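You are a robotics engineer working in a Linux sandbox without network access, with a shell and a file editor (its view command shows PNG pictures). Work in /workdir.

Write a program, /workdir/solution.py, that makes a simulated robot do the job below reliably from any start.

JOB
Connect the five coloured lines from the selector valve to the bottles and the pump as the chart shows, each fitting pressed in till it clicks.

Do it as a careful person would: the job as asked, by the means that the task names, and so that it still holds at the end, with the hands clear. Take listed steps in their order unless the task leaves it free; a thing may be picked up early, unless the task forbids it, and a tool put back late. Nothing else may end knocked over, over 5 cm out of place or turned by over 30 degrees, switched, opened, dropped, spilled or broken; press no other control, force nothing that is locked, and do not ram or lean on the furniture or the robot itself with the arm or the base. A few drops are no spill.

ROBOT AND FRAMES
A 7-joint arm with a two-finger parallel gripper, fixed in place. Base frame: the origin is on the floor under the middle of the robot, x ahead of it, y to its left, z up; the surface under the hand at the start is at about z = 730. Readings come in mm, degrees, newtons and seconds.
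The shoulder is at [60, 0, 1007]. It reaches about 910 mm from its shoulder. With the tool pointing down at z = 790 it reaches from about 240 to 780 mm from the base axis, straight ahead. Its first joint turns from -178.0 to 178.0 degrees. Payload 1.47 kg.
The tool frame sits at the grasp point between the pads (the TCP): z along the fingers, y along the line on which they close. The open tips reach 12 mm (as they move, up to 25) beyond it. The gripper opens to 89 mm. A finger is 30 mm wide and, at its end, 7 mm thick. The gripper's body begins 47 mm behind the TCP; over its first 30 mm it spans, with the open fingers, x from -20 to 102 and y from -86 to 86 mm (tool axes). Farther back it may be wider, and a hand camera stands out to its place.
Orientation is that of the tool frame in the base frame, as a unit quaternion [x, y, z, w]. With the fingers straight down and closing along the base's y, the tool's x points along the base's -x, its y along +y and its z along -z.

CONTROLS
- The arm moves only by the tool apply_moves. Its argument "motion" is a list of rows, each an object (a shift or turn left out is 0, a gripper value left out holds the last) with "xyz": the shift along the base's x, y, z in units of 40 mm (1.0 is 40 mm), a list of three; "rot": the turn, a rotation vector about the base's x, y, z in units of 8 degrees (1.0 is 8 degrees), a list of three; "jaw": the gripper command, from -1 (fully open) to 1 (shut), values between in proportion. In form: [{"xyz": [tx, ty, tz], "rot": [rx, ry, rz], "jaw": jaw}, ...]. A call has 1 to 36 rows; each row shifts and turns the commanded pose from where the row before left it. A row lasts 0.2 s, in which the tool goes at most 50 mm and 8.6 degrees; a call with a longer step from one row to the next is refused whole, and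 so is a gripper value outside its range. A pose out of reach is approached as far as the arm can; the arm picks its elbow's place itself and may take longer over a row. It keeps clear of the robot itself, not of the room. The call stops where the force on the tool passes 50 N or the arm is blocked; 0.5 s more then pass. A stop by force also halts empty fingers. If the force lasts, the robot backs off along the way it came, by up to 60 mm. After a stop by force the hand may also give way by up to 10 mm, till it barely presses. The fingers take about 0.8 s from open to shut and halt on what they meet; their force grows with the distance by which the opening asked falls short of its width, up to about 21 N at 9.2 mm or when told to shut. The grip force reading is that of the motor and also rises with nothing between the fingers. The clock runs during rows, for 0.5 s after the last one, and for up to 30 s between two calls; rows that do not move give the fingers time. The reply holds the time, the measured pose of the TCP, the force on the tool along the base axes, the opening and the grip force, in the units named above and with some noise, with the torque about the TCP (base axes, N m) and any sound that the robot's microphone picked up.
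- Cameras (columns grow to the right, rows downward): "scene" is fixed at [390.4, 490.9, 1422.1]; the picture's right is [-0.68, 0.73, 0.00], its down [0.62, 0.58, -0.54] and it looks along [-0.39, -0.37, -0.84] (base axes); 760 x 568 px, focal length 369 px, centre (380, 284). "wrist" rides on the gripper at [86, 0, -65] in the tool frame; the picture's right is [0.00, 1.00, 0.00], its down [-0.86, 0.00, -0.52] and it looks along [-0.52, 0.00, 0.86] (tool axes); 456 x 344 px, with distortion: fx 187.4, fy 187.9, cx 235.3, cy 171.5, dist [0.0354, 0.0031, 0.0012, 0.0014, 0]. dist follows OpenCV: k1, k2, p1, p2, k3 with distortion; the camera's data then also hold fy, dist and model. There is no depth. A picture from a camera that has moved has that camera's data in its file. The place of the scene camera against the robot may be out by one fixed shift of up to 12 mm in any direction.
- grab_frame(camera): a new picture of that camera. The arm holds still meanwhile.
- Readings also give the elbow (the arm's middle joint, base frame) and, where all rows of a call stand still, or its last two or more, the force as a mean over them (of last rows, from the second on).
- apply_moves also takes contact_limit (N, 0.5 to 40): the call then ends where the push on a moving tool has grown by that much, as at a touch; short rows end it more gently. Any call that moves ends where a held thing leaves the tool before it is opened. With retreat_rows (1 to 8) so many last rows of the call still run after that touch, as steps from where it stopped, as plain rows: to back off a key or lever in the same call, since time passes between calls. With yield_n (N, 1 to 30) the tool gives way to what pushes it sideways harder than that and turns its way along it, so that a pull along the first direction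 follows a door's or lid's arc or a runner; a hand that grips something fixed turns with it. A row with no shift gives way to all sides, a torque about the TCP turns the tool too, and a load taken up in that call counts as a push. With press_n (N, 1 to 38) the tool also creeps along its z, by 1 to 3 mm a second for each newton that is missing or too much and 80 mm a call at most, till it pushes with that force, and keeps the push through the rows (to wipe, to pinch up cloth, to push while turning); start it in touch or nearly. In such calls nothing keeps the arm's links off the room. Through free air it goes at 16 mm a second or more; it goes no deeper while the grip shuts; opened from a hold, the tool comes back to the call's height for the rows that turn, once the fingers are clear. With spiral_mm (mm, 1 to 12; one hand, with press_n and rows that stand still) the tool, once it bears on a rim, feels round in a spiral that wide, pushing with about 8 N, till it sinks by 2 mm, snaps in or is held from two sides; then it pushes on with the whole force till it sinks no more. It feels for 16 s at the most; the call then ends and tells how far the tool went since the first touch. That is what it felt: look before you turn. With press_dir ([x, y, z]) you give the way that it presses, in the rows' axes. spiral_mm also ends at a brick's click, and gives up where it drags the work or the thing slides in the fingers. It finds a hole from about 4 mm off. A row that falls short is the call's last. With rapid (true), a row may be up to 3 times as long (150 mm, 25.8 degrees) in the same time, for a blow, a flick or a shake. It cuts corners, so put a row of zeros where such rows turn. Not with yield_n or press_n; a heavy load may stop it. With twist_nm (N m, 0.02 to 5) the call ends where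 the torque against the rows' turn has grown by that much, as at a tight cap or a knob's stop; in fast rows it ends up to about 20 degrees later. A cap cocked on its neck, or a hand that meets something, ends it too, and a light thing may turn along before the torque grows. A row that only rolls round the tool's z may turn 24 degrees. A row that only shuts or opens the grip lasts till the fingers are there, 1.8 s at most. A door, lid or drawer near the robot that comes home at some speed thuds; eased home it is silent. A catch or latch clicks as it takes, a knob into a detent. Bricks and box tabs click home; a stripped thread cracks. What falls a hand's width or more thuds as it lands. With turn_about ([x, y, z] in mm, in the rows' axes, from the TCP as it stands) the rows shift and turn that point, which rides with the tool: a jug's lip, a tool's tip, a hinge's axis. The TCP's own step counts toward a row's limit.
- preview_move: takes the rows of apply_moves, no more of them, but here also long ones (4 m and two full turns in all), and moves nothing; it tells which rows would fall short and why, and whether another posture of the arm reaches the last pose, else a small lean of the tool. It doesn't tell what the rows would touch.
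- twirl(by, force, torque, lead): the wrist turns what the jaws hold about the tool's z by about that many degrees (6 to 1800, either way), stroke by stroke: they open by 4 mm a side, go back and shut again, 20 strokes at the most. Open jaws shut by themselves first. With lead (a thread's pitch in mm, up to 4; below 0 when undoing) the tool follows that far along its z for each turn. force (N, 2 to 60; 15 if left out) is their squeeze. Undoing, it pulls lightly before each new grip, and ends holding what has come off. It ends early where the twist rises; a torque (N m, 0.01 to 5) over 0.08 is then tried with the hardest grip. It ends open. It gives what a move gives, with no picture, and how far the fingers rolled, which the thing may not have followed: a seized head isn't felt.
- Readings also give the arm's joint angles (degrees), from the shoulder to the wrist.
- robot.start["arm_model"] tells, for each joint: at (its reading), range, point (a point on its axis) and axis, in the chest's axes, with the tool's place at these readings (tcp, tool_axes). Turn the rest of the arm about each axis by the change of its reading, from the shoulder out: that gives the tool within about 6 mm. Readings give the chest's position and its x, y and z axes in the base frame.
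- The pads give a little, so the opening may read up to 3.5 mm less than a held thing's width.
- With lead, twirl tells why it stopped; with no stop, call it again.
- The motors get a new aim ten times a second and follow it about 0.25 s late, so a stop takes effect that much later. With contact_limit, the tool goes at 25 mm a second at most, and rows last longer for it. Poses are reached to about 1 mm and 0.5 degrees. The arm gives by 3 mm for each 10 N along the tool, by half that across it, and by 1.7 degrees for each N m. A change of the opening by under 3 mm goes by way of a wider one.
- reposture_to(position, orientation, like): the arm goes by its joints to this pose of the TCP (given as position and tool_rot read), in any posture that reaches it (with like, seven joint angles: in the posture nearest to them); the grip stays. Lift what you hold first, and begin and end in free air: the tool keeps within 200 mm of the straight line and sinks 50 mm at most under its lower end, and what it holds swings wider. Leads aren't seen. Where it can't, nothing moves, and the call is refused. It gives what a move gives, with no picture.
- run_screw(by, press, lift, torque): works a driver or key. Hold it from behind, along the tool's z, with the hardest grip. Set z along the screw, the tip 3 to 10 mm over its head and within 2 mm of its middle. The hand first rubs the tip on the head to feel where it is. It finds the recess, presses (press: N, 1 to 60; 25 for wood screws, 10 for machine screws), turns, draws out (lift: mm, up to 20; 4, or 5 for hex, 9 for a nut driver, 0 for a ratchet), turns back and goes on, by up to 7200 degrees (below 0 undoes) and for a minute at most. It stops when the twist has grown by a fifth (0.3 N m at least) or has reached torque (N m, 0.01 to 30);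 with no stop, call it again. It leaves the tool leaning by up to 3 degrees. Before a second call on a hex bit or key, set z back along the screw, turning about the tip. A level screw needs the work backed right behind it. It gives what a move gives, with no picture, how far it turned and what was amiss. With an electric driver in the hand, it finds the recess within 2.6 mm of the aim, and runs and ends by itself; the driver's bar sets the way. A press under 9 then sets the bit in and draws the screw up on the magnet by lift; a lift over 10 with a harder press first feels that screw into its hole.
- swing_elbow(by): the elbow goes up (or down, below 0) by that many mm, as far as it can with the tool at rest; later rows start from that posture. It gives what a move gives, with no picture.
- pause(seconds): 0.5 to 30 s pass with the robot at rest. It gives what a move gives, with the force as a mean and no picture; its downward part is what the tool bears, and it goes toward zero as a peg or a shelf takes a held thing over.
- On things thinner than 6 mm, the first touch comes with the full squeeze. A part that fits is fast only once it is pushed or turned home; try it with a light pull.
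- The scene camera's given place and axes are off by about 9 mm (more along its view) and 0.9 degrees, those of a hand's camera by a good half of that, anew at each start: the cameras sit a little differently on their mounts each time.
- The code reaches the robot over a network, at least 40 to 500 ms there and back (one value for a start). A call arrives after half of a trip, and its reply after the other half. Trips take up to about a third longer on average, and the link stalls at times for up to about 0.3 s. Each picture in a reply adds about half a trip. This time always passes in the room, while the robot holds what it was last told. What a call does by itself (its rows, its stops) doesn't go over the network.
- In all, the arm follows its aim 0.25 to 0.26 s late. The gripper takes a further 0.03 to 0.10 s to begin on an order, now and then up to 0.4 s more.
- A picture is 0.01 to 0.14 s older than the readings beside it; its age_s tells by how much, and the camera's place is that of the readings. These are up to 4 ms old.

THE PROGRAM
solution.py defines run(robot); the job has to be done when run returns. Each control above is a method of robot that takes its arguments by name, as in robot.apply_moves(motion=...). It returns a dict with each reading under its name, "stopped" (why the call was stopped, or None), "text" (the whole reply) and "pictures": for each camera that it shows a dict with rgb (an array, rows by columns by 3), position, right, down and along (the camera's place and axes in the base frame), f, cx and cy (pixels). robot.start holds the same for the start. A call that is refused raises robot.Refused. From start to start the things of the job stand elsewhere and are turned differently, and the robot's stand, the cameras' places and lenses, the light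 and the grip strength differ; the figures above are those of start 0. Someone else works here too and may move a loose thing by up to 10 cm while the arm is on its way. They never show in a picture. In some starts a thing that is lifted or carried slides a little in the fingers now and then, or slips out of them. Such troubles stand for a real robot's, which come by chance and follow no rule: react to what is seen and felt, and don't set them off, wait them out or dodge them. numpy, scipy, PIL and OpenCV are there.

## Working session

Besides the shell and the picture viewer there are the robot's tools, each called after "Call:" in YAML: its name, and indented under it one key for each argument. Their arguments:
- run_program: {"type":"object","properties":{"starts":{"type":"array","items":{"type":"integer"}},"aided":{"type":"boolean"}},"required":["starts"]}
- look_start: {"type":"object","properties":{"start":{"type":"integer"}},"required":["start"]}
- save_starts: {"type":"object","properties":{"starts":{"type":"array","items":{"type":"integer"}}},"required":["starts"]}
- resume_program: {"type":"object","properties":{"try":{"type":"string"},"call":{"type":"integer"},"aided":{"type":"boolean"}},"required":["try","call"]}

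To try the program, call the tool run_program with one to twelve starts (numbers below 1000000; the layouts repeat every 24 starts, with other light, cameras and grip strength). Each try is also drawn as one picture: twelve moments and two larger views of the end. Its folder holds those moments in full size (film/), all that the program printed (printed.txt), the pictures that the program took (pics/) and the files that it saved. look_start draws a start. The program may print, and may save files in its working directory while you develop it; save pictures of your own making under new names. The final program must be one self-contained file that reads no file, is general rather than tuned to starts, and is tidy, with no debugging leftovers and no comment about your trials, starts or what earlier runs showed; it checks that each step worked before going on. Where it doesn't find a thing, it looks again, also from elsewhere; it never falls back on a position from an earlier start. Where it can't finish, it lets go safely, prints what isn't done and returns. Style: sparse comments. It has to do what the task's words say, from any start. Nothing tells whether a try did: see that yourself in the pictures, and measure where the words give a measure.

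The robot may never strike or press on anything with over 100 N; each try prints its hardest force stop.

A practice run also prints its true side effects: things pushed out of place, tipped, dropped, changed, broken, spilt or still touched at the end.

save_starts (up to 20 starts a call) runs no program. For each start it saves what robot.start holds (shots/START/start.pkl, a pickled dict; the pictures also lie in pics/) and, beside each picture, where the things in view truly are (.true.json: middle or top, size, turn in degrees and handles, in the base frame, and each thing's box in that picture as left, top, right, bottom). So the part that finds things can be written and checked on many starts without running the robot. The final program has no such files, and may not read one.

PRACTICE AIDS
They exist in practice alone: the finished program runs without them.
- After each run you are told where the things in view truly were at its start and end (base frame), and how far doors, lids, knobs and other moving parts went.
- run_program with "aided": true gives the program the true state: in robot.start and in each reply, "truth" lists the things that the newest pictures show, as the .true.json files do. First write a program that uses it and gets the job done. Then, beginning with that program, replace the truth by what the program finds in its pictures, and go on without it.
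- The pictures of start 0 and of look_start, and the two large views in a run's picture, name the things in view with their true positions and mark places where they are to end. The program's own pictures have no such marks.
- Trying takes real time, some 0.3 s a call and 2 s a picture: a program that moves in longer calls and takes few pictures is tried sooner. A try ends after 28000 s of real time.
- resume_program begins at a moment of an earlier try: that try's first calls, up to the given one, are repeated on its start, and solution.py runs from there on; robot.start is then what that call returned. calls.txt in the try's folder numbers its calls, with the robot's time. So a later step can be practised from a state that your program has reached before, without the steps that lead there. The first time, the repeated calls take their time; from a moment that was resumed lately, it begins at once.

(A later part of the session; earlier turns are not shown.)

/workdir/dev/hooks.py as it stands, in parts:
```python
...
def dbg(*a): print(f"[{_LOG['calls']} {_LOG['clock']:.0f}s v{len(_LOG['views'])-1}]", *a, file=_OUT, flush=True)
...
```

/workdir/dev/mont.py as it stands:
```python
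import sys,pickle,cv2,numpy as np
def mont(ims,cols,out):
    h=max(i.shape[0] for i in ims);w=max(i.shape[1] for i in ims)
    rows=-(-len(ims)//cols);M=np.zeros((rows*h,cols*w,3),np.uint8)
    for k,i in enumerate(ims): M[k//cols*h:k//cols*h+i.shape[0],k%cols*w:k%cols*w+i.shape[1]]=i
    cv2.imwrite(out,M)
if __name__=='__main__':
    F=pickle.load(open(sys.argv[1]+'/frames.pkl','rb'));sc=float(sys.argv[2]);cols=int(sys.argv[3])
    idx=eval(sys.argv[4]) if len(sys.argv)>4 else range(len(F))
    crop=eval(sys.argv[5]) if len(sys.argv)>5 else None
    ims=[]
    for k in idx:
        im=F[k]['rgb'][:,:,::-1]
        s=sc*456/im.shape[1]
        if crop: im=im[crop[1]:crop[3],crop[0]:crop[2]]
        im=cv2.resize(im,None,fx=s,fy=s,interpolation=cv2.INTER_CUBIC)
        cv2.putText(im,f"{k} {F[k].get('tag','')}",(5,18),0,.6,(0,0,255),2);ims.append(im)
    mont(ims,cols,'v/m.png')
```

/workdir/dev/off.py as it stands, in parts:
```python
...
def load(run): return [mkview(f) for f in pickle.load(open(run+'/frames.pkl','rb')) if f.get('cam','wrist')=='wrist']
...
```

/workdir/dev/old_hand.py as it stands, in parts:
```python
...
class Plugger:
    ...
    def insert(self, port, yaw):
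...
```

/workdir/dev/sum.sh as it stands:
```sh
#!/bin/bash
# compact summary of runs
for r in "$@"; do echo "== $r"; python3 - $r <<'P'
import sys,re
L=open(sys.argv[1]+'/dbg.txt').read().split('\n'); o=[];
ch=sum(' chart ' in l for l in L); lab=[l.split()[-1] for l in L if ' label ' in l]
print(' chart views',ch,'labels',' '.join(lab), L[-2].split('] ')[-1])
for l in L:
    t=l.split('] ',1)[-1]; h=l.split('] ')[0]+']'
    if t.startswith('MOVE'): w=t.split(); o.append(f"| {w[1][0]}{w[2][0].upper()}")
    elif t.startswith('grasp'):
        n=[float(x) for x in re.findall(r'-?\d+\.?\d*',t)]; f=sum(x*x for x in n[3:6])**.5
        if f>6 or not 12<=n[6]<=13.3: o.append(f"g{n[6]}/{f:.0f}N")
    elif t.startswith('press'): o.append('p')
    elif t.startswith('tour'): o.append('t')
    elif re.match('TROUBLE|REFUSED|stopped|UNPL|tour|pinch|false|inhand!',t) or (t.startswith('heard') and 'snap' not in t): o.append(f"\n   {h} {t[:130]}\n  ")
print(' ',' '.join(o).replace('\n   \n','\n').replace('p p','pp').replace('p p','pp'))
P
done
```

Call:
run_program:
  starts: [4004,4005,4006,4007,4008,4009,4010,4011]

```text
start 4004: the program ran to its end; ended at 1367 s after 1084 calls; force stops 0; side effects: none; picture: runs/033_start4004/film.png
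truly, at the start (base frame, mm): red line middle [103.0, 443.0, 732.0]; red fitting middle [-42.0, 581.0, 736.0], turned 46.0 degrees; red fitting middle [248.0, 305.0, 736.0], turned 46.0 degrees; white line middle [156.0, 462.0, 732.0]; white fitting middle [15.0, 603.0, 736.0], turned 45.0 degrees; white fitting middle [295.0, 320.0, 736.0], turned 44.0 degrees; yellow line middle [200.0, 419.0, 734.0]; yellow fitting middle [85.0, 581.0, 736.0], turned -144.0 degrees; yellow fitting middle [324.0, 262.0, 736.0], turned 38.0 degrees; blue line middle [200.0, 499.0, 732.0]; blue fitting middle [61.0, 643.0, 736.0], turned 44.0 degrees; blue fitting middle [338.0, 355.0, 736.0], turned 44.0 degrees; green line middle [232.0, 549.0, 732.0]; green fitting middle [83.0, 682.0, 736.0], turned 48.0 degrees; green fitting middle [382.0, 417.0, 736.0], turned 48.0 degrees
truly, at the end (base frame, mm): red line middle [302.0, 648.0, 854.0]; red fitting middle [226.0, 685.0, 850.0], turned 67.0 degrees; red fitting middle [290.0, 631.0, 800.0], turned -120.0 degrees; white line middle [396.0, 585.0, 890.0]; white fitting middle [335.0, 624.0, 800.0], turned 53.0 degrees; white fitting middle [357.0, 489.0, 840.0], turned -142.0 degrees; yellow line middle [424.0, 473.0, 876.0]; yellow fitting middle [342.0, 580.0, 800.0], turned 8.0 degrees; yellow fitting middle [424.0, 339.0, 850.0], turned -118.0 degrees; blue line middle [217.0, 682.0, 821.0]; blue fitting middle [165.0, 745.0, 850.0], turned 66.0 degrees; blue fitting middle [270.0, 592.0, 800.0], turned -82.0 degrees; green line middle [393.0, 509.0, 857.0]; green fitting middle [301.0, 560.0, 800.0], turned 52.0 degrees; green fitting middle [443.0, 453.0, 850.0], turned -120.0 degrees; manifold cover middle [46.0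, 902.0, 739.0], turned -45.0 degrees
All five lines are connected.

start 4005: the program ran to its end; ended at 1321 s after 1015 calls; force stops 0; side effects: none; picture: runs/033_start4005/film.png
truly, at the start (base frame, mm): red line middle [208.0, 331.0, 732.0]; red fitting middle [65.0, 471.0, 736.0], turned 45.0 degrees; red fitting middle [350.0, 191.0, 736.0], turned 45.0 degrees; white line middle [253.0, 343.0, 732.0]; white fitting middle [106.0, 478.0, 736.0], turned 51.0 degrees; white fitting middle [393.0, 200.0, 736.0], turned 43.0 degrees; yellow line middle [217.0, 411.0, 732.0]; yellow fitting middle [61.0, 537.0, 736.0], turned 56.0 degrees; yellow fitting middle [369.0, 280.0, 736.0], turned 50.0 degrees; blue line middle [296.0, 381.0, 732.0]; blue fitting middle [169.0, 536.0, 736.0], turned 39.0 degrees; blue fitting middle [422.0, 226.0, 736.0], turned 38.0 degrees; green line middle [293.0, 478.0, 732.0]; green fitting middle [147.0, 614.0, 736.0], turned 47.0 degrees; green fitting middle [440.0, 342.0, 736.0], turned 47.0 degrees
truly, at the end (base frame, mm): red line middle [393.0, 592.0, 885.0]; red fitting middle [296.0, 614.0, 850.0], turned 60.0 degrees; red fitting middle [361.0, 561.0, 800.0], turned -119.0 degrees; white line middle [404.0, 487.0, 823.0]; white fitting middle [405.0, 554.0, 800.0], turned 2.0 degrees; white fitting middle [428.0, 418.0, 840.0], turned -154.0 degrees; yellow line middle [440.0, 375.0, 821.0]; yellow fitting middle [412.0, 510.0, 800.0], turned -16.0 degrees; yellow fitting middle [494.0, 268.0, 850.0], turned -74.0 degrees; blue line middle [286.0, 609.0, 816.0]; blue fitting middle [236.0, 675.0, 850.0], turned 69.0 degrees; blue fitting middle [341.0, 521.0, 800.0], turned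 -97.0 degrees; green line middle [460.0, 420.0, 822.0]; green fitting middle [514.0, 383.0, 850.0], turned 62.0 degrees; green fitting middle [372.0, 489.0, 800.0], turned 130.0 degrees; manifold cover middle [117.0, 831.0, 739.0], turned -45.0 degrees
All five lines are connected.

start 4006: the program ran to its end; ended at 1765 s after 1071 calls; force stops 0; side effects: none; picture: runs/033_start4006/film.png
truly, at the start (base frame, mm): red line middle [80.0, 473.0, 732.0]; red fitting middle [-56.0, 620.0, 736.0], turned 43.0 degrees; red fitting middle [215.0, 326.0, 736.0], turned 43.0 degrees; white line middle [119.0, 498.0, 732.0]; white fitting middle [-22.0, 640.0, 736.0], turned 45.0 degrees; white fitting middle [261.0, 357.0, 736.0], turned 45.0 degrees; yellow line middle [137.0, 533.0, 732.0]; yellow fitting middle [-4.0, 675.0, 736.0], turned 45.0 degrees; yellow fitting middle [279.0, 392.0, 736.0], turned 45.0 degrees; blue line middle [172.0, 551.0, 732.0]; blue fitting middle [30.0, 692.0, 736.0], turned 45.0 degrees; blue fitting middle [313.0, 409.0, 736.0], turned 45.0 degrees; green line middle [202.0, 584.0, 732.0]; green fitting middle [63.0, 727.0, 736.0], turned 44.0 degrees; green fitting middle [342.0, 440.0, 736.0], turned 44.0 degrees
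truly, at the end (base frame, mm): red line middle [267.0, 684.0, 849.0]; red fitting middle [191.0, 721.0, 850.0], turned 68.0 degrees; red fitting middle [255.0, 667.0, 800.0], turned -113.0 degrees; white line middle [354.0, 623.0, 896.0]; white fitting middle [299.0, 660.0, 800.0], turned 54.0 degrees; white fitting middle [322.0, 524.0, 840.0], turned -133.0 degrees; yellow line middle [393.0, 506.0, 860.0]; yellow fitting middle [306.0, 616.0, 800.0], turned 53.0 degrees; yellow fitting middle [388.0, 374.0, 850.0], turned -162.0 degrees; blue line middle [177.0, 717.0, 814.0]; blue fitting middle [235.0, 627.0, 800.0], turned -163.0 degrees; blue fitting middle [131.0, 781.0, 851.0], turned -113.0 degrees; green line middle [356.0, 526.0, 825.0]; green fitting middle [266.0, 595.0, 800.0], turned -30.0 degrees; green fitting middle [408.0, 488.0, 850.0], turned -123.0 degrees; line chart middle [501.0, 669.0, 863.0], turned -55.0 degrees
All five lines are connected.

start 4007: the program ran to its end; ended at 1334 s after 1010 calls; force stops 0; side effects: none; picture: runs/033_start4007/film.png
truly, at the start (base frame, mm): red line middle [158.0, 440.0, 734.0]; red fitting middle [-8.0, 548.0, 736.0], turned 51.0 degrees; red fitting middle [326.0, 333.0, 736.0], turned 54.0 degrees; white line middle [108.0, 467.0, 732.0]; white fitting middle [-29.0, 613.0, 736.0], turned 45.0 degrees; white fitting middle [243.0, 320.0, 736.0], turned 43.0 degrees; yellow line middle [165.0, 441.0, 732.0]; yellow fitting middle [48.0, 603.0, 736.0], turned 38.0 degrees; yellow fitting middle [288.0, 283.0, 736.0], turned 42.0 degrees; blue line middle [148.0, 532.0, 732.0]; blue fitting middle [18.0, 683.0, 736.0], turned 41.0 degrees; blue fitting middle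 [279.0, 380.0, 736.0], turned 41.0 degrees; green line middle [183.0, 573.0, 732.0]; green fitting middle [46.0, 718.0, 736.0], turned 43.0 degrees; green fitting middle [320.0, 427.0, 736.0], turned 43.0 degrees
truly, at the end (base frame, mm): red line middle [290.0, 708.0, 871.0]; red fitting middle [190.0, 720.0, 850.0], turned 66.0 degrees; red fitting middle [255.0, 667.0, 800.0], turned -113.0 degrees; white line middle [350.0, 636.0, 873.0]; white fitting middle [299.0, 660.0, 800.0], turned 68.0 degrees; white fitting middle [322.0, 524.0, 840.0], turned -134.0 degrees; yellow line middle [347.0, 485.0, 835.0]; yellow fitting middle [306.0, 616.0, 800.0], turned 7.0 degrees; yellow fitting middle [388.0, 374.0, 850.0], turned -161.0 degrees; blue line middle [226.0, 696.0, 865.0]; blue fitting middle [130.0, 781.0, 850.0], turned 67.0 degrees; blue fitting middle [235.0, 627.0, 800.0], turned -121.0 degrees; green line middle [342.0, 540.0, 858.0]; green fitting middle [266.0, 595.0, 800.0], turned 59.0 degrees; green fitting middle [408.0, 488.0, 850.0], turned -120.0 degrees; line chart middle [577.0, 695.0, 863.0], turned -38.0 degrees
All five lines are connected.

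start 4008: the program ran to its end; ended at 1681 s after 1360 calls; force stops 0; side effects: none; picture: runs/033_start4008/film.png
truly, at the start (base frame, mm): red line middle [60.0, 425.0, 732.0]; red fitting middle [-88.0, 559.0, 736.0], turned 48.0 degrees; red fitting middle [208.0, 290.0, 736.0], turned 48.0 degrees; white line middle [133.0, 443.0, 732.0]; white fitting middle [-15.0, 577.0, 736.0], turned 48.0 degrees; white fitting middle [282.0, 309.0, 736.0], turned 48.0 degrees; yellow line middle [102.0, 498.0, 732.0]; yellow fitting middle [-40.0, 639.0, 736.0], turned 45.0 degrees; yellow fitting middle [243.0, 356.0, 736.0], turned 45.0 degrees; blue line middle [136.0, 515.0, 732.0]; blue fitting middle [-5.0, 657.0, 736.0], turned 45.0 degrees; blue fitting middle [278.0, 374.0, 736.0], turned 45.0 degrees; green line middle [151.0, 562.0, 732.0]; green fitting middle [7.0, 701.0, 736.0], turned 46.0 degrees; green fitting middle [294.0, 422.0, 736.0], turned 46.0 degrees
truly, at the end (base frame, mm): red line middle [230.0, 649.0, 853.0]; red fitting middle [155.0, 685.0, 850.0], turned 67.0 degrees; red fitting middle [220.0, 631.0, 800.0], turned -113.0 degrees; white line middle [325.0, 585.0, 890.0]; white fitting middle [264.0, 624.0, 800.0], turned 54.0 degrees; white fitting middle [287.0, 489.0, 840.0], turned -140.0 degrees; yellow line middle [357.0, 469.0, 857.0]; yellow fitting middle [271.0, 580.0, 800.0], turned 54.0 degrees; yellow fitting middle [353.0, 339.0, 850.0], turned -167.0 degrees; blue line middle [178.0, 626.0, 864.0]; blue fitting middle [199.0, 592.0, 800.0], turned -170.0 degrees; blue fitting middle [95.0, 745.0, 852.0], turned -104.0 degrees; green line middle [319.0, 490.0, 824.0]; green fitting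 middle [372.0, 453.0, 850.0], turned 48.0 degrees; green fitting middle [231.0, 560.0, 800.0], turned 143.0 degrees; manifold cover middle [-25.0, 902.0, 739.0], turned -45.0 degrees
All five lines are connected.

start 4009: the program ran to its end; ended at 1241 s after 997 calls; force stops 0; side effects: none; picture: runs/033_start4009/film.png
truly, at the start (base frame, mm): red line middle [202.0, 430.0, 732.0]; red fitting middle [64.0, 576.0, 736.0], turned 43.0 degrees; red fitting middle [339.0, 284.0, 736.0], turned 43.0 degrees; white line middle [225.0, 463.0, 732.0]; white fitting middle [84.0, 605.0, 736.0], turned 45.0 degrees; white fitting middle [367.0, 322.0, 736.0], turned 45.0 degrees; yellow line middle [243.0, 498.0, 732.0]; yellow fitting middle [102.0, 639.0, 736.0], turned 45.0 degrees; yellow fitting middle [385.0, 356.0, 736.0], turned 45.0 degrees; blue line middle [278.0, 515.0, 732.0]; blue fitting middle [136.0, 657.0, 736.0], turned 45.0 degrees; blue fitting middle [419.0, 374.0, 736.0], turned 45.0 degrees; green line middle [292.0, 557.0, 732.0]; green fitting middle [146.0, 695.0, 736.0], turned 47.0 degrees; green fitting middle [437.0, 420.0, 736.0], turned 47.0 degrees
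truly, at the end (base frame, mm): red line middle [373.0, 648.0, 857.0]; red fitting middle [296.0, 685.0, 850.0], turned 68.0 degrees; red fitting middle [361.0, 631.0, 800.0], turned -119.0 degrees; white line middle [466.0, 586.0, 888.0]; white fitting middle [405.0, 624.0, 800.0], turned 54.0 degrees; white fitting middle [428.0, 489.0, 840.0], turned -140.0 degrees; yellow line middle [432.0, 446.0, 835.0]; yellow fitting middle [412.0, 580.0, 800.0], turned 55.0 degrees; yellow fitting middle [494.0, 338.0, 850.0], turned -77.0 degrees; blue line middle [288.0, 680.0, 817.0]; blue fitting middle [236.0, 745.0, 850.0], turned 69.0 degrees; blue fitting middle [341.0, 591.0, 800.0], turned -80.0 degrees; green line middle [430.0, 490.0, 843.0]; green fitting middle [372.0, 560.0, 800.0], turned -134.0 degrees; manifold cover middle [117.0, 902.0, 739.0], turned -45.0 degrees; stopcock middle [240.0, 944.0, 753.0], turned -45.0 degrees
All five lines are connected.

start 4010: the program ran to its end; ended at 1364 s after 1024 calls; force stops 0; side effects: none; picture: runs/033_start4010/film.png
truly, at the start (base frame, mm): red line middle [156.0, 410.0, 732.0]; red fitting middle [14.0, 552.0, 736.0], turned 45.0 degrees; red fitting middle [297.0, 269.0, 736.0], turned 45.0 degrees; white line middle [218.0, 373.0, 732.0]; white fitting middle [91.0, 527.0, 736.0], turned 40.0 degrees; white fitting middle [346.0, 220.0, 736.0], turned 40.0 degrees; yellow line middle [189.0, 459.0, 733.0]; yellow fitting middle [49.0, 603.0, 736.0], turned 44.0 degrees; yellow fitting middle [334.0, 322.0, 737.0], turned 47.0 degrees; blue line middle [240.0, 422.0, 732.0]; blue fitting middle [118.0, 580.0, 736.0], turned 38.0 degrees; blue fitting middle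 [362.0, 263.0, 736.0], turned 38.0 degrees; green line middle [273.0, 504.0, 732.0]; green fitting middle [135.0, 649.0, 736.0], turned 44.0 degrees; green fitting middle [411.0, 359.0, 736.0], turned 44.0 degrees
truly, at the end (base frame, mm): red line middle [357.0, 607.0, 876.0]; red fitting middle [261.0, 650.0, 850.0], turned 68.0 degrees; red fitting middle [325.0, 596.0, 800.0], turned -164.0 degrees; white line middle [432.0, 551.0, 884.0]; white fitting middle [370.0, 589.0, 800.0], turned 52.0 degrees; white fitting middle [392.0, 453.0, 840.0], turned -147.0 degrees; yellow line middle [455.0, 441.0, 874.0]; yellow fitting middle [376.0, 544.0, 800.0], turned 96.0 degrees; yellow fitting middle [459.0, 303.0, 850.0], turned -168.0 degrees; blue line middle [255.0, 639.0, 818.0]; blue fitting middle [201.0, 710.0, 850.0], turned 69.0 degrees; blue fitting middle [305.0, 556.0, 800.0], turned -133.0 degrees; green line middle [427.0, 519.0, 890.0]; green fitting middle [337.0, 525.0, 800.0], turned 47.0 degrees; green fitting middle [479.0, 418.0, 850.0], turned -126.0 degrees; manifold cover middle [81.0, 866.0, 739.0], turned -45.0 degrees
All five lines are connected.

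start 4011: the program ran to its end; ended at 1672 s after 1072 calls; force stops 0; side effects: none; picture: runs/033_start4011/film.png
truly, at the start (base frame, mm): red line middle [138.0, 409.0, 732.0]; red fitting middle [8.0, 560.0, 736.0], turned 41.0 degrees; red fitting middle [269.0, 258.0, 736.0], turned 41.0 degrees; white line middle [262.0, 456.0, 733.0]; white fitting middle [153.0, 624.0, 736.0], turned 37.0 degrees; white fitting middle [364.0, 284.0, 736.0], turned 32.0 degrees; yellow line middle [161.0, 459.0, 732.0]; yellow fitting middle [32.0, 612.0, 736.0], turned 40.0 degrees; yellow fitting middle [290.0, 307.0, 736.0], turned 40.0 degrees; blue line middle [206.0, 516.0, 732.0]; blue fitting middle [66.0, 657.0, 736.0], turned 44.0 degrees; blue fitting middle [346.0, 377.0, 736.0], turned 36.0 degrees; green line middle [237.0, 559.0, 732.0]; green fitting middle [104.0, 709.0, 736.0], turned 42.0 degrees; green fitting middle [369.0, 410.0, 736.0], turned 42.0 degrees
truly, at the end (base frame, mm): red line middle [325.0, 664.0, 878.0]; red fitting middle [225.0, 685.0, 850.0], turned 68.0 degrees; red fitting middle [290.0, 631.0, 800.0], turned -120.0 degrees; white line middle [336.0, 578.0, 823.0]; white fitting middle [334.0, 624.0, 800.0], turned 67.0 degrees; white fitting middle [357.0, 489.0, 841.0], turned -150.0 degrees; yellow line middle [427.0, 471.0, 861.0]; yellow fitting middle [341.0, 580.0, 800.0], turned 50.0 degrees; yellow fitting middle [423.0, 339.0, 850.0], turned -169.0 degrees; blue line middle [216.0, 683.0, 821.0]; blue fitting middle [165.0, 745.0, 850.0], turned 70.0 degrees; blue fitting middle [270.0, 592.0, 800.0], turned -80.0 degrees; green line middle [387.0, 491.0, 824.0]; green fitting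 middle [302.0, 560.0, 804.0], turned -133.0 degrees; green fitting middle [443.0, 453.0, 850.0], turned -126.0 degrees; manifold cover middle [46.0, 902.0, 739.0], turned -45.0 degrees
All five lines are connected.
```

```bash
cd /workdir && dev/sum.sh runs/033* 2>&1; cat runs/033*/printed.txt
```

```text
== runs/033_start4004
 chart views 1 labels 0.87 0.84 0.95 0.94 0.91 real time 924 cpu 83 MB 396
  | yB pp | y4 p | wP p | w3 g12.4/6N p | rB p | r2 p | bB p | b1 p | gB p | g5 p
== runs/033_start4005
 chart views 1 labels 0.94 0.9 0.97 0.96 0.93 real time 989 cpu 82 MB 398
  | wP p | w3 p | yB g12.7/9N p t t t | y4 g12.9/9N ppp | rB p | r2 p | bB pp | b1 p | gB pp | g5 p
== runs/033_start4006
 chart views 4 labels 0.91 0.86 0.96 0.93 0.89 real time 1093 cpu 82 MB 374
  | yB p | y4 p | wP p | w3 p | rB pp | r2 p | bB ppp | b1 p | gB p | g5 p t
== runs/033_start4007
 chart views 1 labels 0.91 0.89 0.96 0.97 0.93 real time 934 cpu 79 MB 372
  | rB p | r2 p | yB p | y4 p | wP p | w3 p | bB p | b1 p | gB p | g5 p t
== runs/033_start4008
 chart views 1 labels 0.9 0.88 0.94 0.93 0.91 real time 1164 cpu 102 MB 422
  | yB p | y4 p | wP p | w3 p | rB p | r2 p | bB pp | b1 pp 
   [832 1060s v68] heard pop
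   [851 1080s v71] UNPLUGGED Port(kind='valve', point=array([199.48, 591.64, 790.6 ]), yaw=np.float64(44.0), name='1', colour='blue', plugged=True)
   [896 1130s v79] pinch 2 22 [116.46 549.13 755.2 ] [81.37  0.    0.  ] 12.5 [-0.13  0.09  0.19] True
   [971 1216s v91] pinch 2 21 [ 79.31 577.17 755.2 ] [243.5   0.    0. ] 13.3 [0.25 0.2  0.22] True
   [1046 1296s v103] pinch 8 21 [ 97.51 596.29 755.2 ] [21.32  0.    0.  ] 2.7 [ 0.35 -0.29 -0.06] True
   | b1 p | gB p | g5 p
== runs/033_start4009
 chart views 1 labels 0.9 0.85 0.97 0.91 0.92 real time 874 cpu 76 MB 397
  | yB p t t t | y4 p | wP p | w3 p | rB p | r2 p | bB p | b1 p | gB p | g5 p
== runs/033_start4010
 chart views 1 labels 0.9 0.89 0.97 0.94 0.93 real time 965 cpu 83 MB 397
  | yB p | y4 g13.8/0N pppp | wP p | w3 g12.3/8N p | rB p | r2 p | bB p | b1 p | gB p | g5 p
== runs/033_start4011
 chart views 2 labels 0.89 0.85 0.97 0.91 0.88 real time 1098 cpu 78 MB 400
  | yB p | y4 g12.8/9N p | rB p | r2 p | wP p | w3 p | bB p | b1 p | gB 
   [911 1430s v76] REFUSED reposture_to it found no way there; nothing moved
   p | g5 p
All five lines are connected.
All five lines are connected.
All five lines are connected.
All five lines are connected.
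All five lines are connected.
All five lines are connected.
All five lines are connected.
All five lines are connected.
```

```bash
cd /workdir && sed -n '/MOVE green 5/,$p' runs/033_start4011/dbg.txt | cut -c1-240; echo; sed -n '/MOVE blue bottle/,/MOVE green/p' runs/033_start4008/dbg.txt | grep -v "close\|touch" | cut -c1-240; echo;  grep -A8 'MOVE green bottle' runs/033_start4009/dbg.txt | tail -3| cut -c1-240; python3 - <<'E'
import pickle
L=pickle.load(open('runs/033_start4011/log.pkl','rb'))['notes']
for n in L[-62:-30]: print(n[:6])
print()
L=pickle.load(open('runs/033_start4008/log.pkl','rb'))['notes']
for n in L:
    if 822<=n[0]<=836: print(n[:6])
E
```

```text
[964 1514s v80] MOVE green 5 grip (20, 0) hi [-199, -57, 77] via [-215, -35, 80] front [-136, 18, 117] yaw -21
[976 1530s v82] close 0.86 [-0.64 -0.59 -0.83] 0
[976 1530s v82] fresh 0.84 [-0.23 -0.33 -0.43] 0 0
[979 1537s v82] touch [-0.25 -0.04 -0.05] [-0.18  0.13  0.21]
[980 1538s v82] grasp [-0.25 -0.04 -0.05] [-0.06  0.15  0.19] 12.9
[1012 1588s v84] heard snap
[1012 1588s v84] press -0.6/0.3 0.8/2.5 2.6/4.1 3.1/5.6 4.1/7.4 4.9/9.3 6.3/10.6 7.0/11.3 8.0/12.9 [-0.21 -0.19] 12.3
[1018 1597s v84] pull [-0.79  1.23 -4.15] 2.8
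[1023 1606s v84] home [-0.31 -0.59 11.04] 2.0
[1040 1634s v84] posture [ 87.   2.   3. 119.  -9.  40.  23.] [72.8, 2.1, 16.9, 118.9, -10.1, 40.5, 23.8]
[1041 1635s v84] posture [ 90.   3.   3. 115. -16.  46.  44.] [75.1, 3.5, 18.2, 115.3, -17.2, 45.9, 44.5]
[1071 1672s v91] real time 1098 cpu 78 MB 400

[636 802s v57] MOVE blue bottle grip (16, 0) hi [-270, -60, 390] via [-180, 175, 220] front [-108, 205, 166] yaw 0
[649 824s v59] fresh 0.85 [ 0.29 -0.15 -0.2 ] 0 0
[652 830s v59] grasp [-0.1   0.12  0.49] [ 0.07 -0.17 -0.09] 12.5
[680 863s v61] press 0.2/0.2 0.4/1.8 0.4/5.3 0.7/7.4 [-0.67  0.6 ] 12.4
[695 884s v61] heard snap
[695 884s v61] press -0.9/-0.1 1.4/1.0 2.4/2.4 3.4/3.3 4.3/4.7 5.3/6.4 5.7/7.2 6.4/9.8 8.4/10.9 10.4/9.2 [-0.63  0.85] 12.3
[705 898s v61] pull [-0.07 -1.55 -4.32] 0.2
[712 907s v61] home [-0.67 -1.09 11.89] -0.6
[736 935s v64] seen {'blue': [([-90, 216, 5], 27, 0, 0.85)]}
[736 935s v64] MOVE blue 1 grip (20, 0) hi [-106, 192, 77] via [-110, 175, 80] front [-144, 36, 117] yaw -7
[755 956s v66] fresh 0.64 [-0.46  0.33 -0.66] 0 0
[758 962s v66] grasp [ 0.03 -0.21 -0.17] [-0.43 -0.02  0.84] 12.2
[792 1004s v68] press -0.7/0.0 0.7/0.3 0.8/3.1 1.0/6.4 1.1/9.1 [-0.69  0.94] 12.5
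[809 1028s v68] heard snap
[809 1028s v68] press -0.5/0.2 1.2/0.3 2.3/1.5 3.8/3.9 4.8/4.9 5.5/6.3 6.3/8.9 7.2/10.7 10.2/8.5 [-0.6   0.09] 12.3
[816 1038s v68] pull [-0.46 -1.64 -3.36] 1.1
[822 1046s v68] home [ 0.16 -1.26 11.59] -1.4
[832 1060s v68] heard pop
[839 1070s v68] posture [ 96.   3.   1. 117. -10.  41.  26.] [84.3, 3.3, 13.4, 117.2, -11.3, 41.2, 27.3]
[851 1080s v71] UNPLUGGED Port(kind='valve', point=array([199.48, 591.64, 790.6 ]), yaw=np.float64(44.0), name='1', colour='blue', plugged=True)
[851 1080s v71] seen {'blue': [([-120, 50, 7], -143, 0, 0.83)]}
[885 1114s v78] seen {'blue': [([-120, 51, 6], -144, 0, 0.83)]}
[896 1130s v79] pinch 2 22 [116.46 549.13 755.2 ] [81.37  0.    0.  ] 12.5 [-0.13  0.09  0.19] True
[919 1156s v83] seen {'blue': [([-126, 97, 7], -161, 0, 0.85)]}
[953 1191s v90] seen {'blue': [([-126, 97, 7], -161, 0, 0.85)]}
[971 1216s v91] pinch 2 21 [ 79.31 577.17 755.2 ] [243.5   0.    0. ] 13.3 [0.25 0.2  0.22] True
[1002 1249s v95] seen {'blue': [([-135, 97, 7], -167, 0, 0.85)]}
[1036 1282s v102] seen {'blue': [([-135, 98, 6], -167, 0, 0.84)]}
[1046 1296s v103] pinch 8 21 [ 97.51 596.29 755.2 ] [21.32  0.    0.  ] 2.7 [ 0.35 -0.29 -0.06] True
[1073 1326s v107] seen {'blue': [([-142, 63, 6], -145, 0, 0.82)]}
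[1073 1326s v107] MOVE blue 1 grip (15, -3) hi [-139, 71, 77] via [-145, 70, 80] front [-140, 50, 116] yaw -14
[1084 1339s v109] fresh 0.82 [-0.04 -0.39  0.35] 0 0
[1090 1349s v109] grasp [0.01 0.55 0.78] [-0.21  0.23  0.56] 12.6
[1120 1387s v111] heard snap
[1120 1387s v111] press -1.3/-0.1 0.4/0.9 2.0/2.5 3.4/3.7 4.4/6.1 5.2/8.0 5.6/9.7 8.1/8.2 9.9/8.6 [-0.2   0.02] 12.6
[1127 1397s v111] pull [ 0.06  0.44 -4.61] 0.1
[1134 1407s v111] home [-0.14 -1.4  11.19] -0.6
[1159 1437s v114] seen {'green': [([-83, -154, 6], -87, 0, 0.84), ([-68, 242, 6], 92, 0, 0.84)]}
[1159 1437s v114] costs [('g', 242, 'bottle', -12)] cover {'green': 0.0}
[1159 1437s v114] MOVE green bottle grip (6, 10) hi [-320, 0, 390] via [-145, -140, 220] front [-116, -171, 162] yaw -14

[855 1075s v75] press -0.4/1.5 0.9/2.9 1.8/4.1 3.1/6.7 3.5/7.5 4.2/8.9 7.3/8.9 [0.92 0.53] 12.5
[861 1083s v75] pull [ 0.09  1.63 -4.09] 0.1
[869 1094s v75] home [-2.3  -2.08 11.57] -2.0
(1003, 'apply_moves', 1572.6, [280.6, 550.1, 827.4], [0.01, 0.01, -0.35], 12.3)
(1004, 'apply_moves', 1574.2, [280.7, 550.4, 825.3], [-0.12, 0.47, -0.07], 12.7)
(1005, 'apply_moves', 1575.8, [280.8, 550.2, 823.9], [0.05, -0.05, 2.18], 12.7)
(1006, 'apply_moves', 1577.5, [280.5, 550.2, 822.1], [0.13, 0.04, 3.74], 12.7)
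(1007, 'apply_moves', 1579.1, [280.7, 550.4, 821.6], [-0.48, -0.75, 5.25], 12.7)
(1008, 'apply_moves', 1580.8, [280.7, 550.5, 820.6], [-0.6, 0.11, 7.0], 12.7)
(1009, 'apply_moves', 1582.5, [280.2, 550.1, 819.8], [-0.82, -0.41, 8.96], 12.7)
(1010, 'apply_moves', 1584.2, [280.6, 550.4, 818.4], [-1.09, -1.21, 10.24], 12.3)
(1011, 'apply_moves', 1585.9, [280.2, 550.4, 817.7], [-1.3, -2.25, 10.91], 12.3)
(1012, 'apply_moves', 1587.5, [280.3, 550.3, 816.7], [-1.74, -1.85, 12.53], 12.3)
(1013, 'apply_moves', 1589.2, [280.5, 550.4, 816.8], [0.9, 0.18, 5.54], 12.3)
(1014, 'apply_moves', 1590.9, [280.6, 550.5, 817.0], [0.5, 0.04, 3.21], 12.3)
(1015, 'apply_moves', 1592.5, [280.7, 550.5, 817.0], [0.65, 0.48, 1.11], 12.3)
(1016, 'apply_moves', 1594.2, [280.8, 550.6, 818.6], [-1.81, 1.6, -2.02], 12.3)
(1017, 'apply_moves', 1595.8, [280.8, 550.5, 818.7], [-0.82, 3.13, -4.36], 12.3)
(1018, 'apply_moves', 1597.4, [280.8, 550.4, 819.8], [-0.78, 1.24, -4.5], 12.3)
(1019, 'apply_moves', 1599.1, [280.5, 550.4, 820.3], [-1.97, -2.58, 5.85], 12.3)
(1020, 'apply_moves', 1600.8, [280.7, 550.8, 819.9], [-1.44, -3.23, 8.69], 12.3)
(1021, 'apply_moves', 1602.4, [280.7, 550.8, 819.6], [-1.47, -2.81, 9.59], 12.3)
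(1022, 'apply_moves', 1604.0, [280.6, 550.8, 819.1], [-1.55, -1.87, 10.54], 12.3)
(1023, 'apply_moves', 1605.7, [280.5, 550.8, 819.0], [-0.3, -0.58, 10.69], 12.3)
(1024, 'apply_moves', 1607.4, [280.7, 550.8, 819.2], [0.67, 1.75, 4.52], 12.3)
(1025, 'apply_moves', 1609.0, [280.6, 550.6, 819.3], [2.31, 3.18, 1.58], 12.3)
(1026, 'apply_moves', 1610.7, [280.6, 550.6, 819.3], [1.49, 2.72, 1.52], 12.3)
(1027, 'apply_moves', 1612.3, [280.6, 550.8, 819.3], [0.87, 0.75, 2.66], 12.3)
(1028, 'apply_moves', 1613.9, [280.7, 550.8, 819.4], [1.93, 1.59, 2.28], 12.3)
(1029, 'apply_moves', 1615.6, [280.6, 550.9, 819.4], [1.97, -0.05, 3.03], 12.3)
(1030, 'apply_moves', 1617.3, [280.7, 550.9, 819.4], [1.24, 0.5, 1.35], 12.3)
(1031, 'apply_moves', 1618.5, [280.3, 550.9, 820.1], [0.25, 0.08, 0.14], 22.5)
(1032, 'apply_moves', 1621.1, [230.3, 525.4, 840.3], [-0.1, 0.14, 0.04], 22.5)
(1033, 'reposture_to', 1622.5, [230.7, 525.5, 920.0], [-0.4, 0.0, 0.8], 22.5)
(1034, 'reposture_to', 1624.0, [212.4, 528.2, 927.5], [0.0, -0.4, 0.3], 22.5)

(822, 'apply_moves', 1045.8, [181.0, 577.3, 814.2], [-0.04, -1.09, 11.35], 13.1)
(823, 'apply_moves', 1047.2, [181.2, 577.3, 814.4], [0.23, 2.71, 3.46], 13.1)
(824, 'apply_moves', 1048.5, [181.3, 577.3, 814.4], [0.19, 2.95, 2.1], 13.1)
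(825, 'apply_moves', 1049.9, [181.4, 577.3, 814.5], [0.34, 3.36, 0.76], 13.1)
(826, 'apply_moves', 1051.3, [181.3, 577.5, 814.5], [0.55, 1.48, 2.48], 13.1)
(827, 'apply_moves', 1052.7, [181.4, 577.4, 814.5], [0.13, 3.11, 1.21], 13.1)
(828, 'apply_moves', 1054.1, [181.3, 577.5, 814.5], [0.87, 2.45, 1.9], 13.1)
(829, 'apply_moves', 1055.5, [181.3, 577.6, 814.6], [0.19, 0.89, 1.27], 13.1)
(830, 'apply_moves', 1056.5, [181.0, 577.9, 814.8], [-0.69, 1.13, 0.32], 22.4)
(831, 'apply_moves', 1059.1, [141.2, 545.7, 836.8], [6.26, 10.49, -0.25], 21.7)
(832, 'reposture_to', 1060.3, [140.8, 544.7, 918.2], [-0.3, 1.3, -2.0], 22.0)
(833, 'reposture_to', 1061.4, [125.4, 546.3, 927.2], [-1.2, 0.2, 0.1], 22.7)
(834, 'reposture_to', 1062.7, [108.7, 547.3, 935.1], [-0.7, 0.9, 0.3], 22.7)
(835, 'reposture_to', 1064.1, [92.4, 547.8, 941.4], [0.0, 0.1, 0.1], 22.7)
(836, 'reposture_to', 1065.6, [67.9, 548.6, 953.1], [-0.2, 0.2, -0.4], 22.7)
```

```bash
cd /workdir && python3 - <<'E'
import sys,pickle,cv2
sys.path.insert(0,'dev')
from mont import mont
ims=[]
for r,ks in (('4008',(62,67,68,69)),('4011',(84,89))):
    F=pickle.load(open(f'runs/033_start{r}/frames.pkl','rb'))
    for k in ks:
        im=cv2.resize(F[k]['rgb'][:,:,::-1],None,fx=1.3,fy=1.3,interpolation=cv2.INTER_CUBIC); cv2.putText(im,f'{r}:{k}',(3,14),0,.5,(0,0,255),2); ims.append(im)
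mont(ims,3,'v/m.png')
E
grep -h "] home" runs/0{22,29,30,33}*/dbg.txt | awk '{print $NF}' | sort -n | uniq -c | awk '{printf "%s:%s ",$2,$1}'
```

```text
-2.2:1 -2.1:3 -2.0:7 -1.9:7 -1.8:4 -1.7:14 -1.6:13 -1.5:9 -1.4:7 -1.3:20 -1.2:12 -1.1:16 -1.0:24 -0.9:13 -0.8:22 -0.7:26 -0.6:35 -0.5:33 -0.4:21 -0.3:12 -0.2:7 -0.1:1 0.0:1 0.5:1 2.0:1 
```

View /workdir/v/m.png

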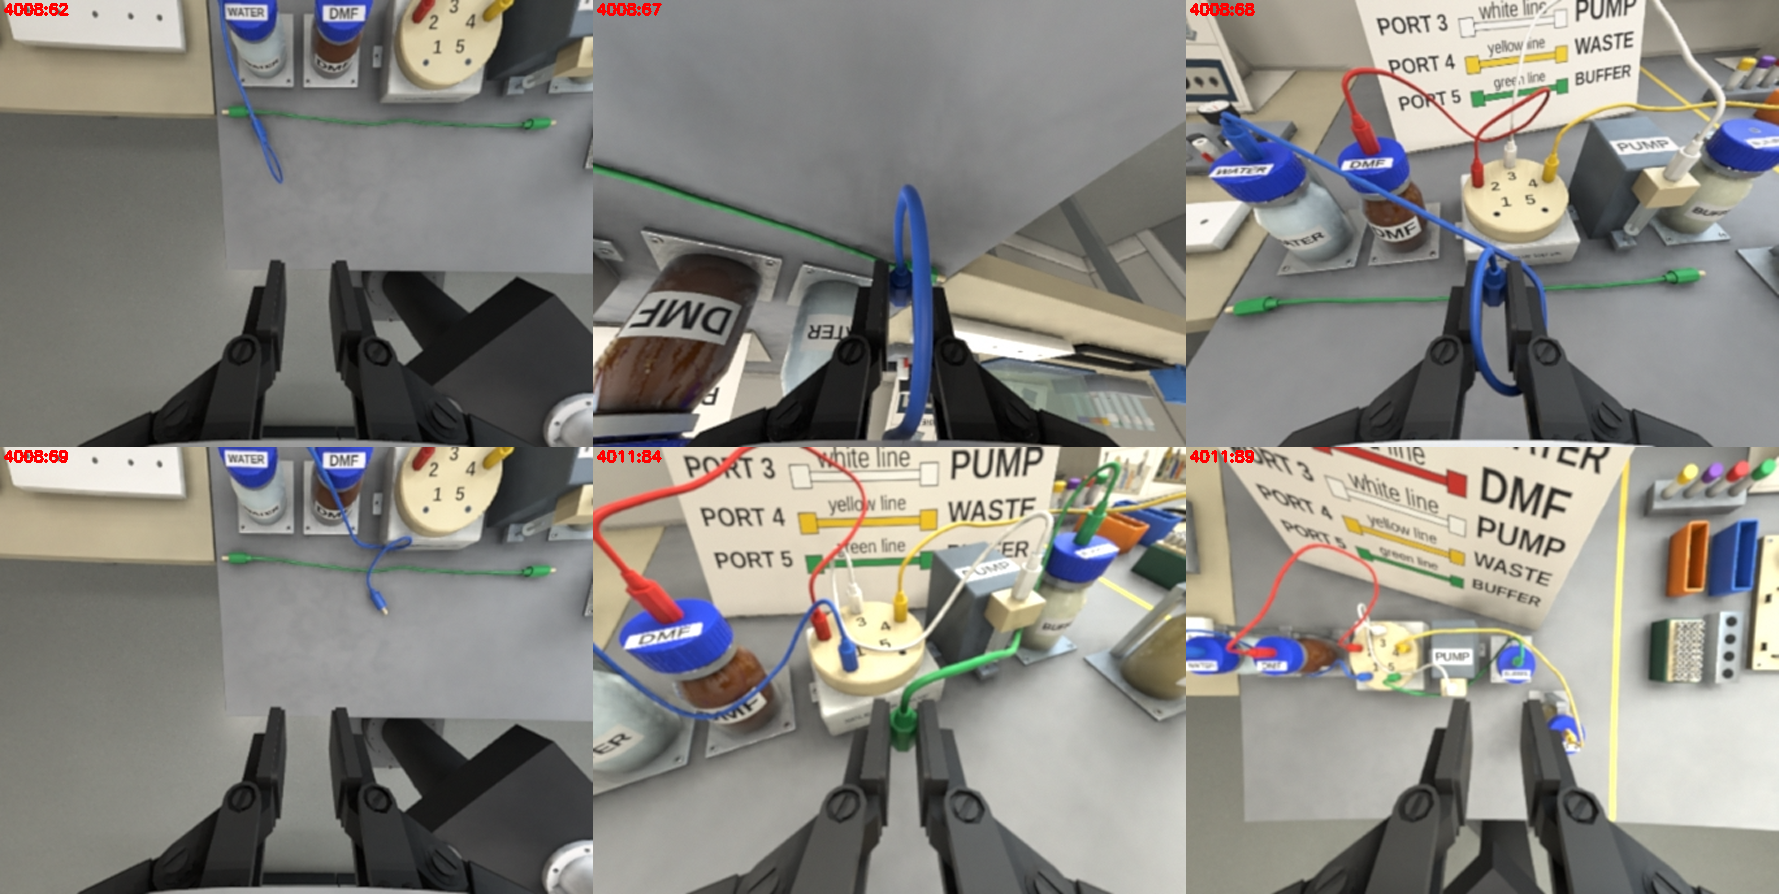

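```bash
cd /workdir && cat > dev/pstat.py <<'E'
import glob,re,sys,numpy as np
np.set_printoptions(precision=2,suppress=True,linewidth=170)
rows=[];first=[]
for f in sorted(sum([glob.glob(f'runs/{g}*/dbg.txt') for g in sys.argv[1:]],[])):
    L=open(f).read().splitlines(); mv=None
    for i,l in enumerate(L):
        m=re.search(r'MOVE (\w+) (\w+)',l)
        if m: mv=m.groups(); yaw=np.radians(45+float(l.split()[-1])); n=0
        if '] press' in l:
            t=np.array([[float(x) for x in p.split('/')] for p in re.findall(r'-?[\d.]+/-?[\d.]+',l)]); n+=1
            if n==1:
                o=np.array(l.split('[')[-1].split(']')[0].split(),float); first.append((mv[1].isdigit(),'snap' in L[i-1],o@(np.cos(yaw),np.sin(yaw)),o@(-np.sin(yaw),np.cos(yaw))))
            if 'snap' in L[i-1] and len(t)>3:
                home=float(L[i+2].split()[-1]) if i+2<len(L) and 'home' in L[i+2] else np.nan
                rows.append((f[5:-8],mv,t[-1,0]-t[-3,0],t[-1,1]-t[-3,1],t[-1,1],home,' '.join(f'{a}/{b}' for a,b in t[-5:])))
F=np.array(first)
for valve in (1,0):
    S=[r for r in rows if r[1][1].isdigit()==valve]; A=np.array([r[2:6] for r in S]); print('valve' if valve else 'other',len(S),'first',F[F[:,0]==valve,1:].mean(0),F[F[:,0]==valve,2:].std(0))
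    print(np.nanpercentile(A,[0,1,2,5,50,95,98,99,100],axis=0).T)
    for r in S:
        if r[2]<2.6 or valve and r[4]>10.5: print(r[0],*r[1],np.array(r[2:6]),r[6])
E
python3 dev/pstat.py 018 019 022 029 030 033; python3 dev/pstat.py 033 | grep first;  python3 dev/pstat.py 022 029 030 | grep first
```

```text
valve 41 first [ 0.93 -0.23 -0.01] [0.41 0.33]
other 40 first [0.85 0.2  0.04] [0.46 0.32]
valve 114 first [ 0.98 -0.2   0.04] [0.41 0.25]
other 115 first [0.91 0.5  0.1 ] [0.45 0.32]Traceback (most recent call last):
  File "/workdir/dev/pstat.py", line 8, in <module>
    if m: mv=m.groups(); yaw=np.radians(45+float(l.split()[-1])); n=0
                                           ~~~~~^^^^^^^^^^^^^^^
ValueError: could not convert string to float: '6]'
```

```bash
cd /workdir && sed -i "s/float(l.split()\[-1\])); n=0/float(l.split('yaw')[1].split()[0])); n=0/" dev/pstat.py && python3 dev/pstat.py 018 019 022 029 030 033
```

```text
valve 251 first [ 0.96 -0.2   0.  ] [0.41 0.28]
[[ 0.4   2.25  3.1   3.35  4.1   4.7   4.8   4.8   5.  ]
 [-1.8  -1.7  -1.5  -1.3  -0.3   1.5   2.2   2.4   4.  ]
 [ 3.4   7.45  7.6   7.7   8.3   9.7  10.8  12.7  20.  ]
 [-3.1  -2.1  -2.   -1.9  -0.9  -0.25 -0.2  -0.1   2.  ]]
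022_start96 green 5 [ 3.5  0.2 10.8 -0.4] 4.4/5.6 5.4/8.3 6.5/10.6 8.5/8.3 10.0/10.8
022_start98 yellow 4 [ 3.5  1.5 12.5 -0.2] 6.6/7.8 7.3/9.1 8.2/11.0 10.7/11.7 11.7/12.5
029_start3025 white 3 [ 3.6 -0.5 11.7 -0.7] 5.6/9.0 6.2/10.1 6.7/12.2 7.0/12.8 10.3/11.7
029_start99 white 3 [ 0.4  4.  13.9 -0.5] 6.5/8.6 7.5/10.8 9.9/9.9 10.1/12.0 10.3/13.9
030_start34 white 3 [ 1.6  2.5 20.   0.5] 8.7/14.3 8.8/15.8 9.2/17.5 9.8/19.4 10.8/20.0
033_start4011 green 5 [ 1.7  2.3 12.9  2. ] 4.1/7.4 4.9/9.3 6.3/10.6 7.0/11.3 8.0/12.9
other 252 first [0.91 0.43 0.07] [0.51 0.3 ]
[[ 2.8   3.    3.2   3.3   4.    4.7   4.8   4.9   5.  ]
 [-2.1  -1.5  -1.4  -1.14  0.1   1.74  2.1   2.59  3.2 ]
 [ 7.4   7.6   7.7   7.86  8.7  13.09 15.8  16.8  18.3 ]
 [-2.   -1.75 -1.7  -1.6  -0.7  -0.1  -0.1   0.    0.2 ]]
```

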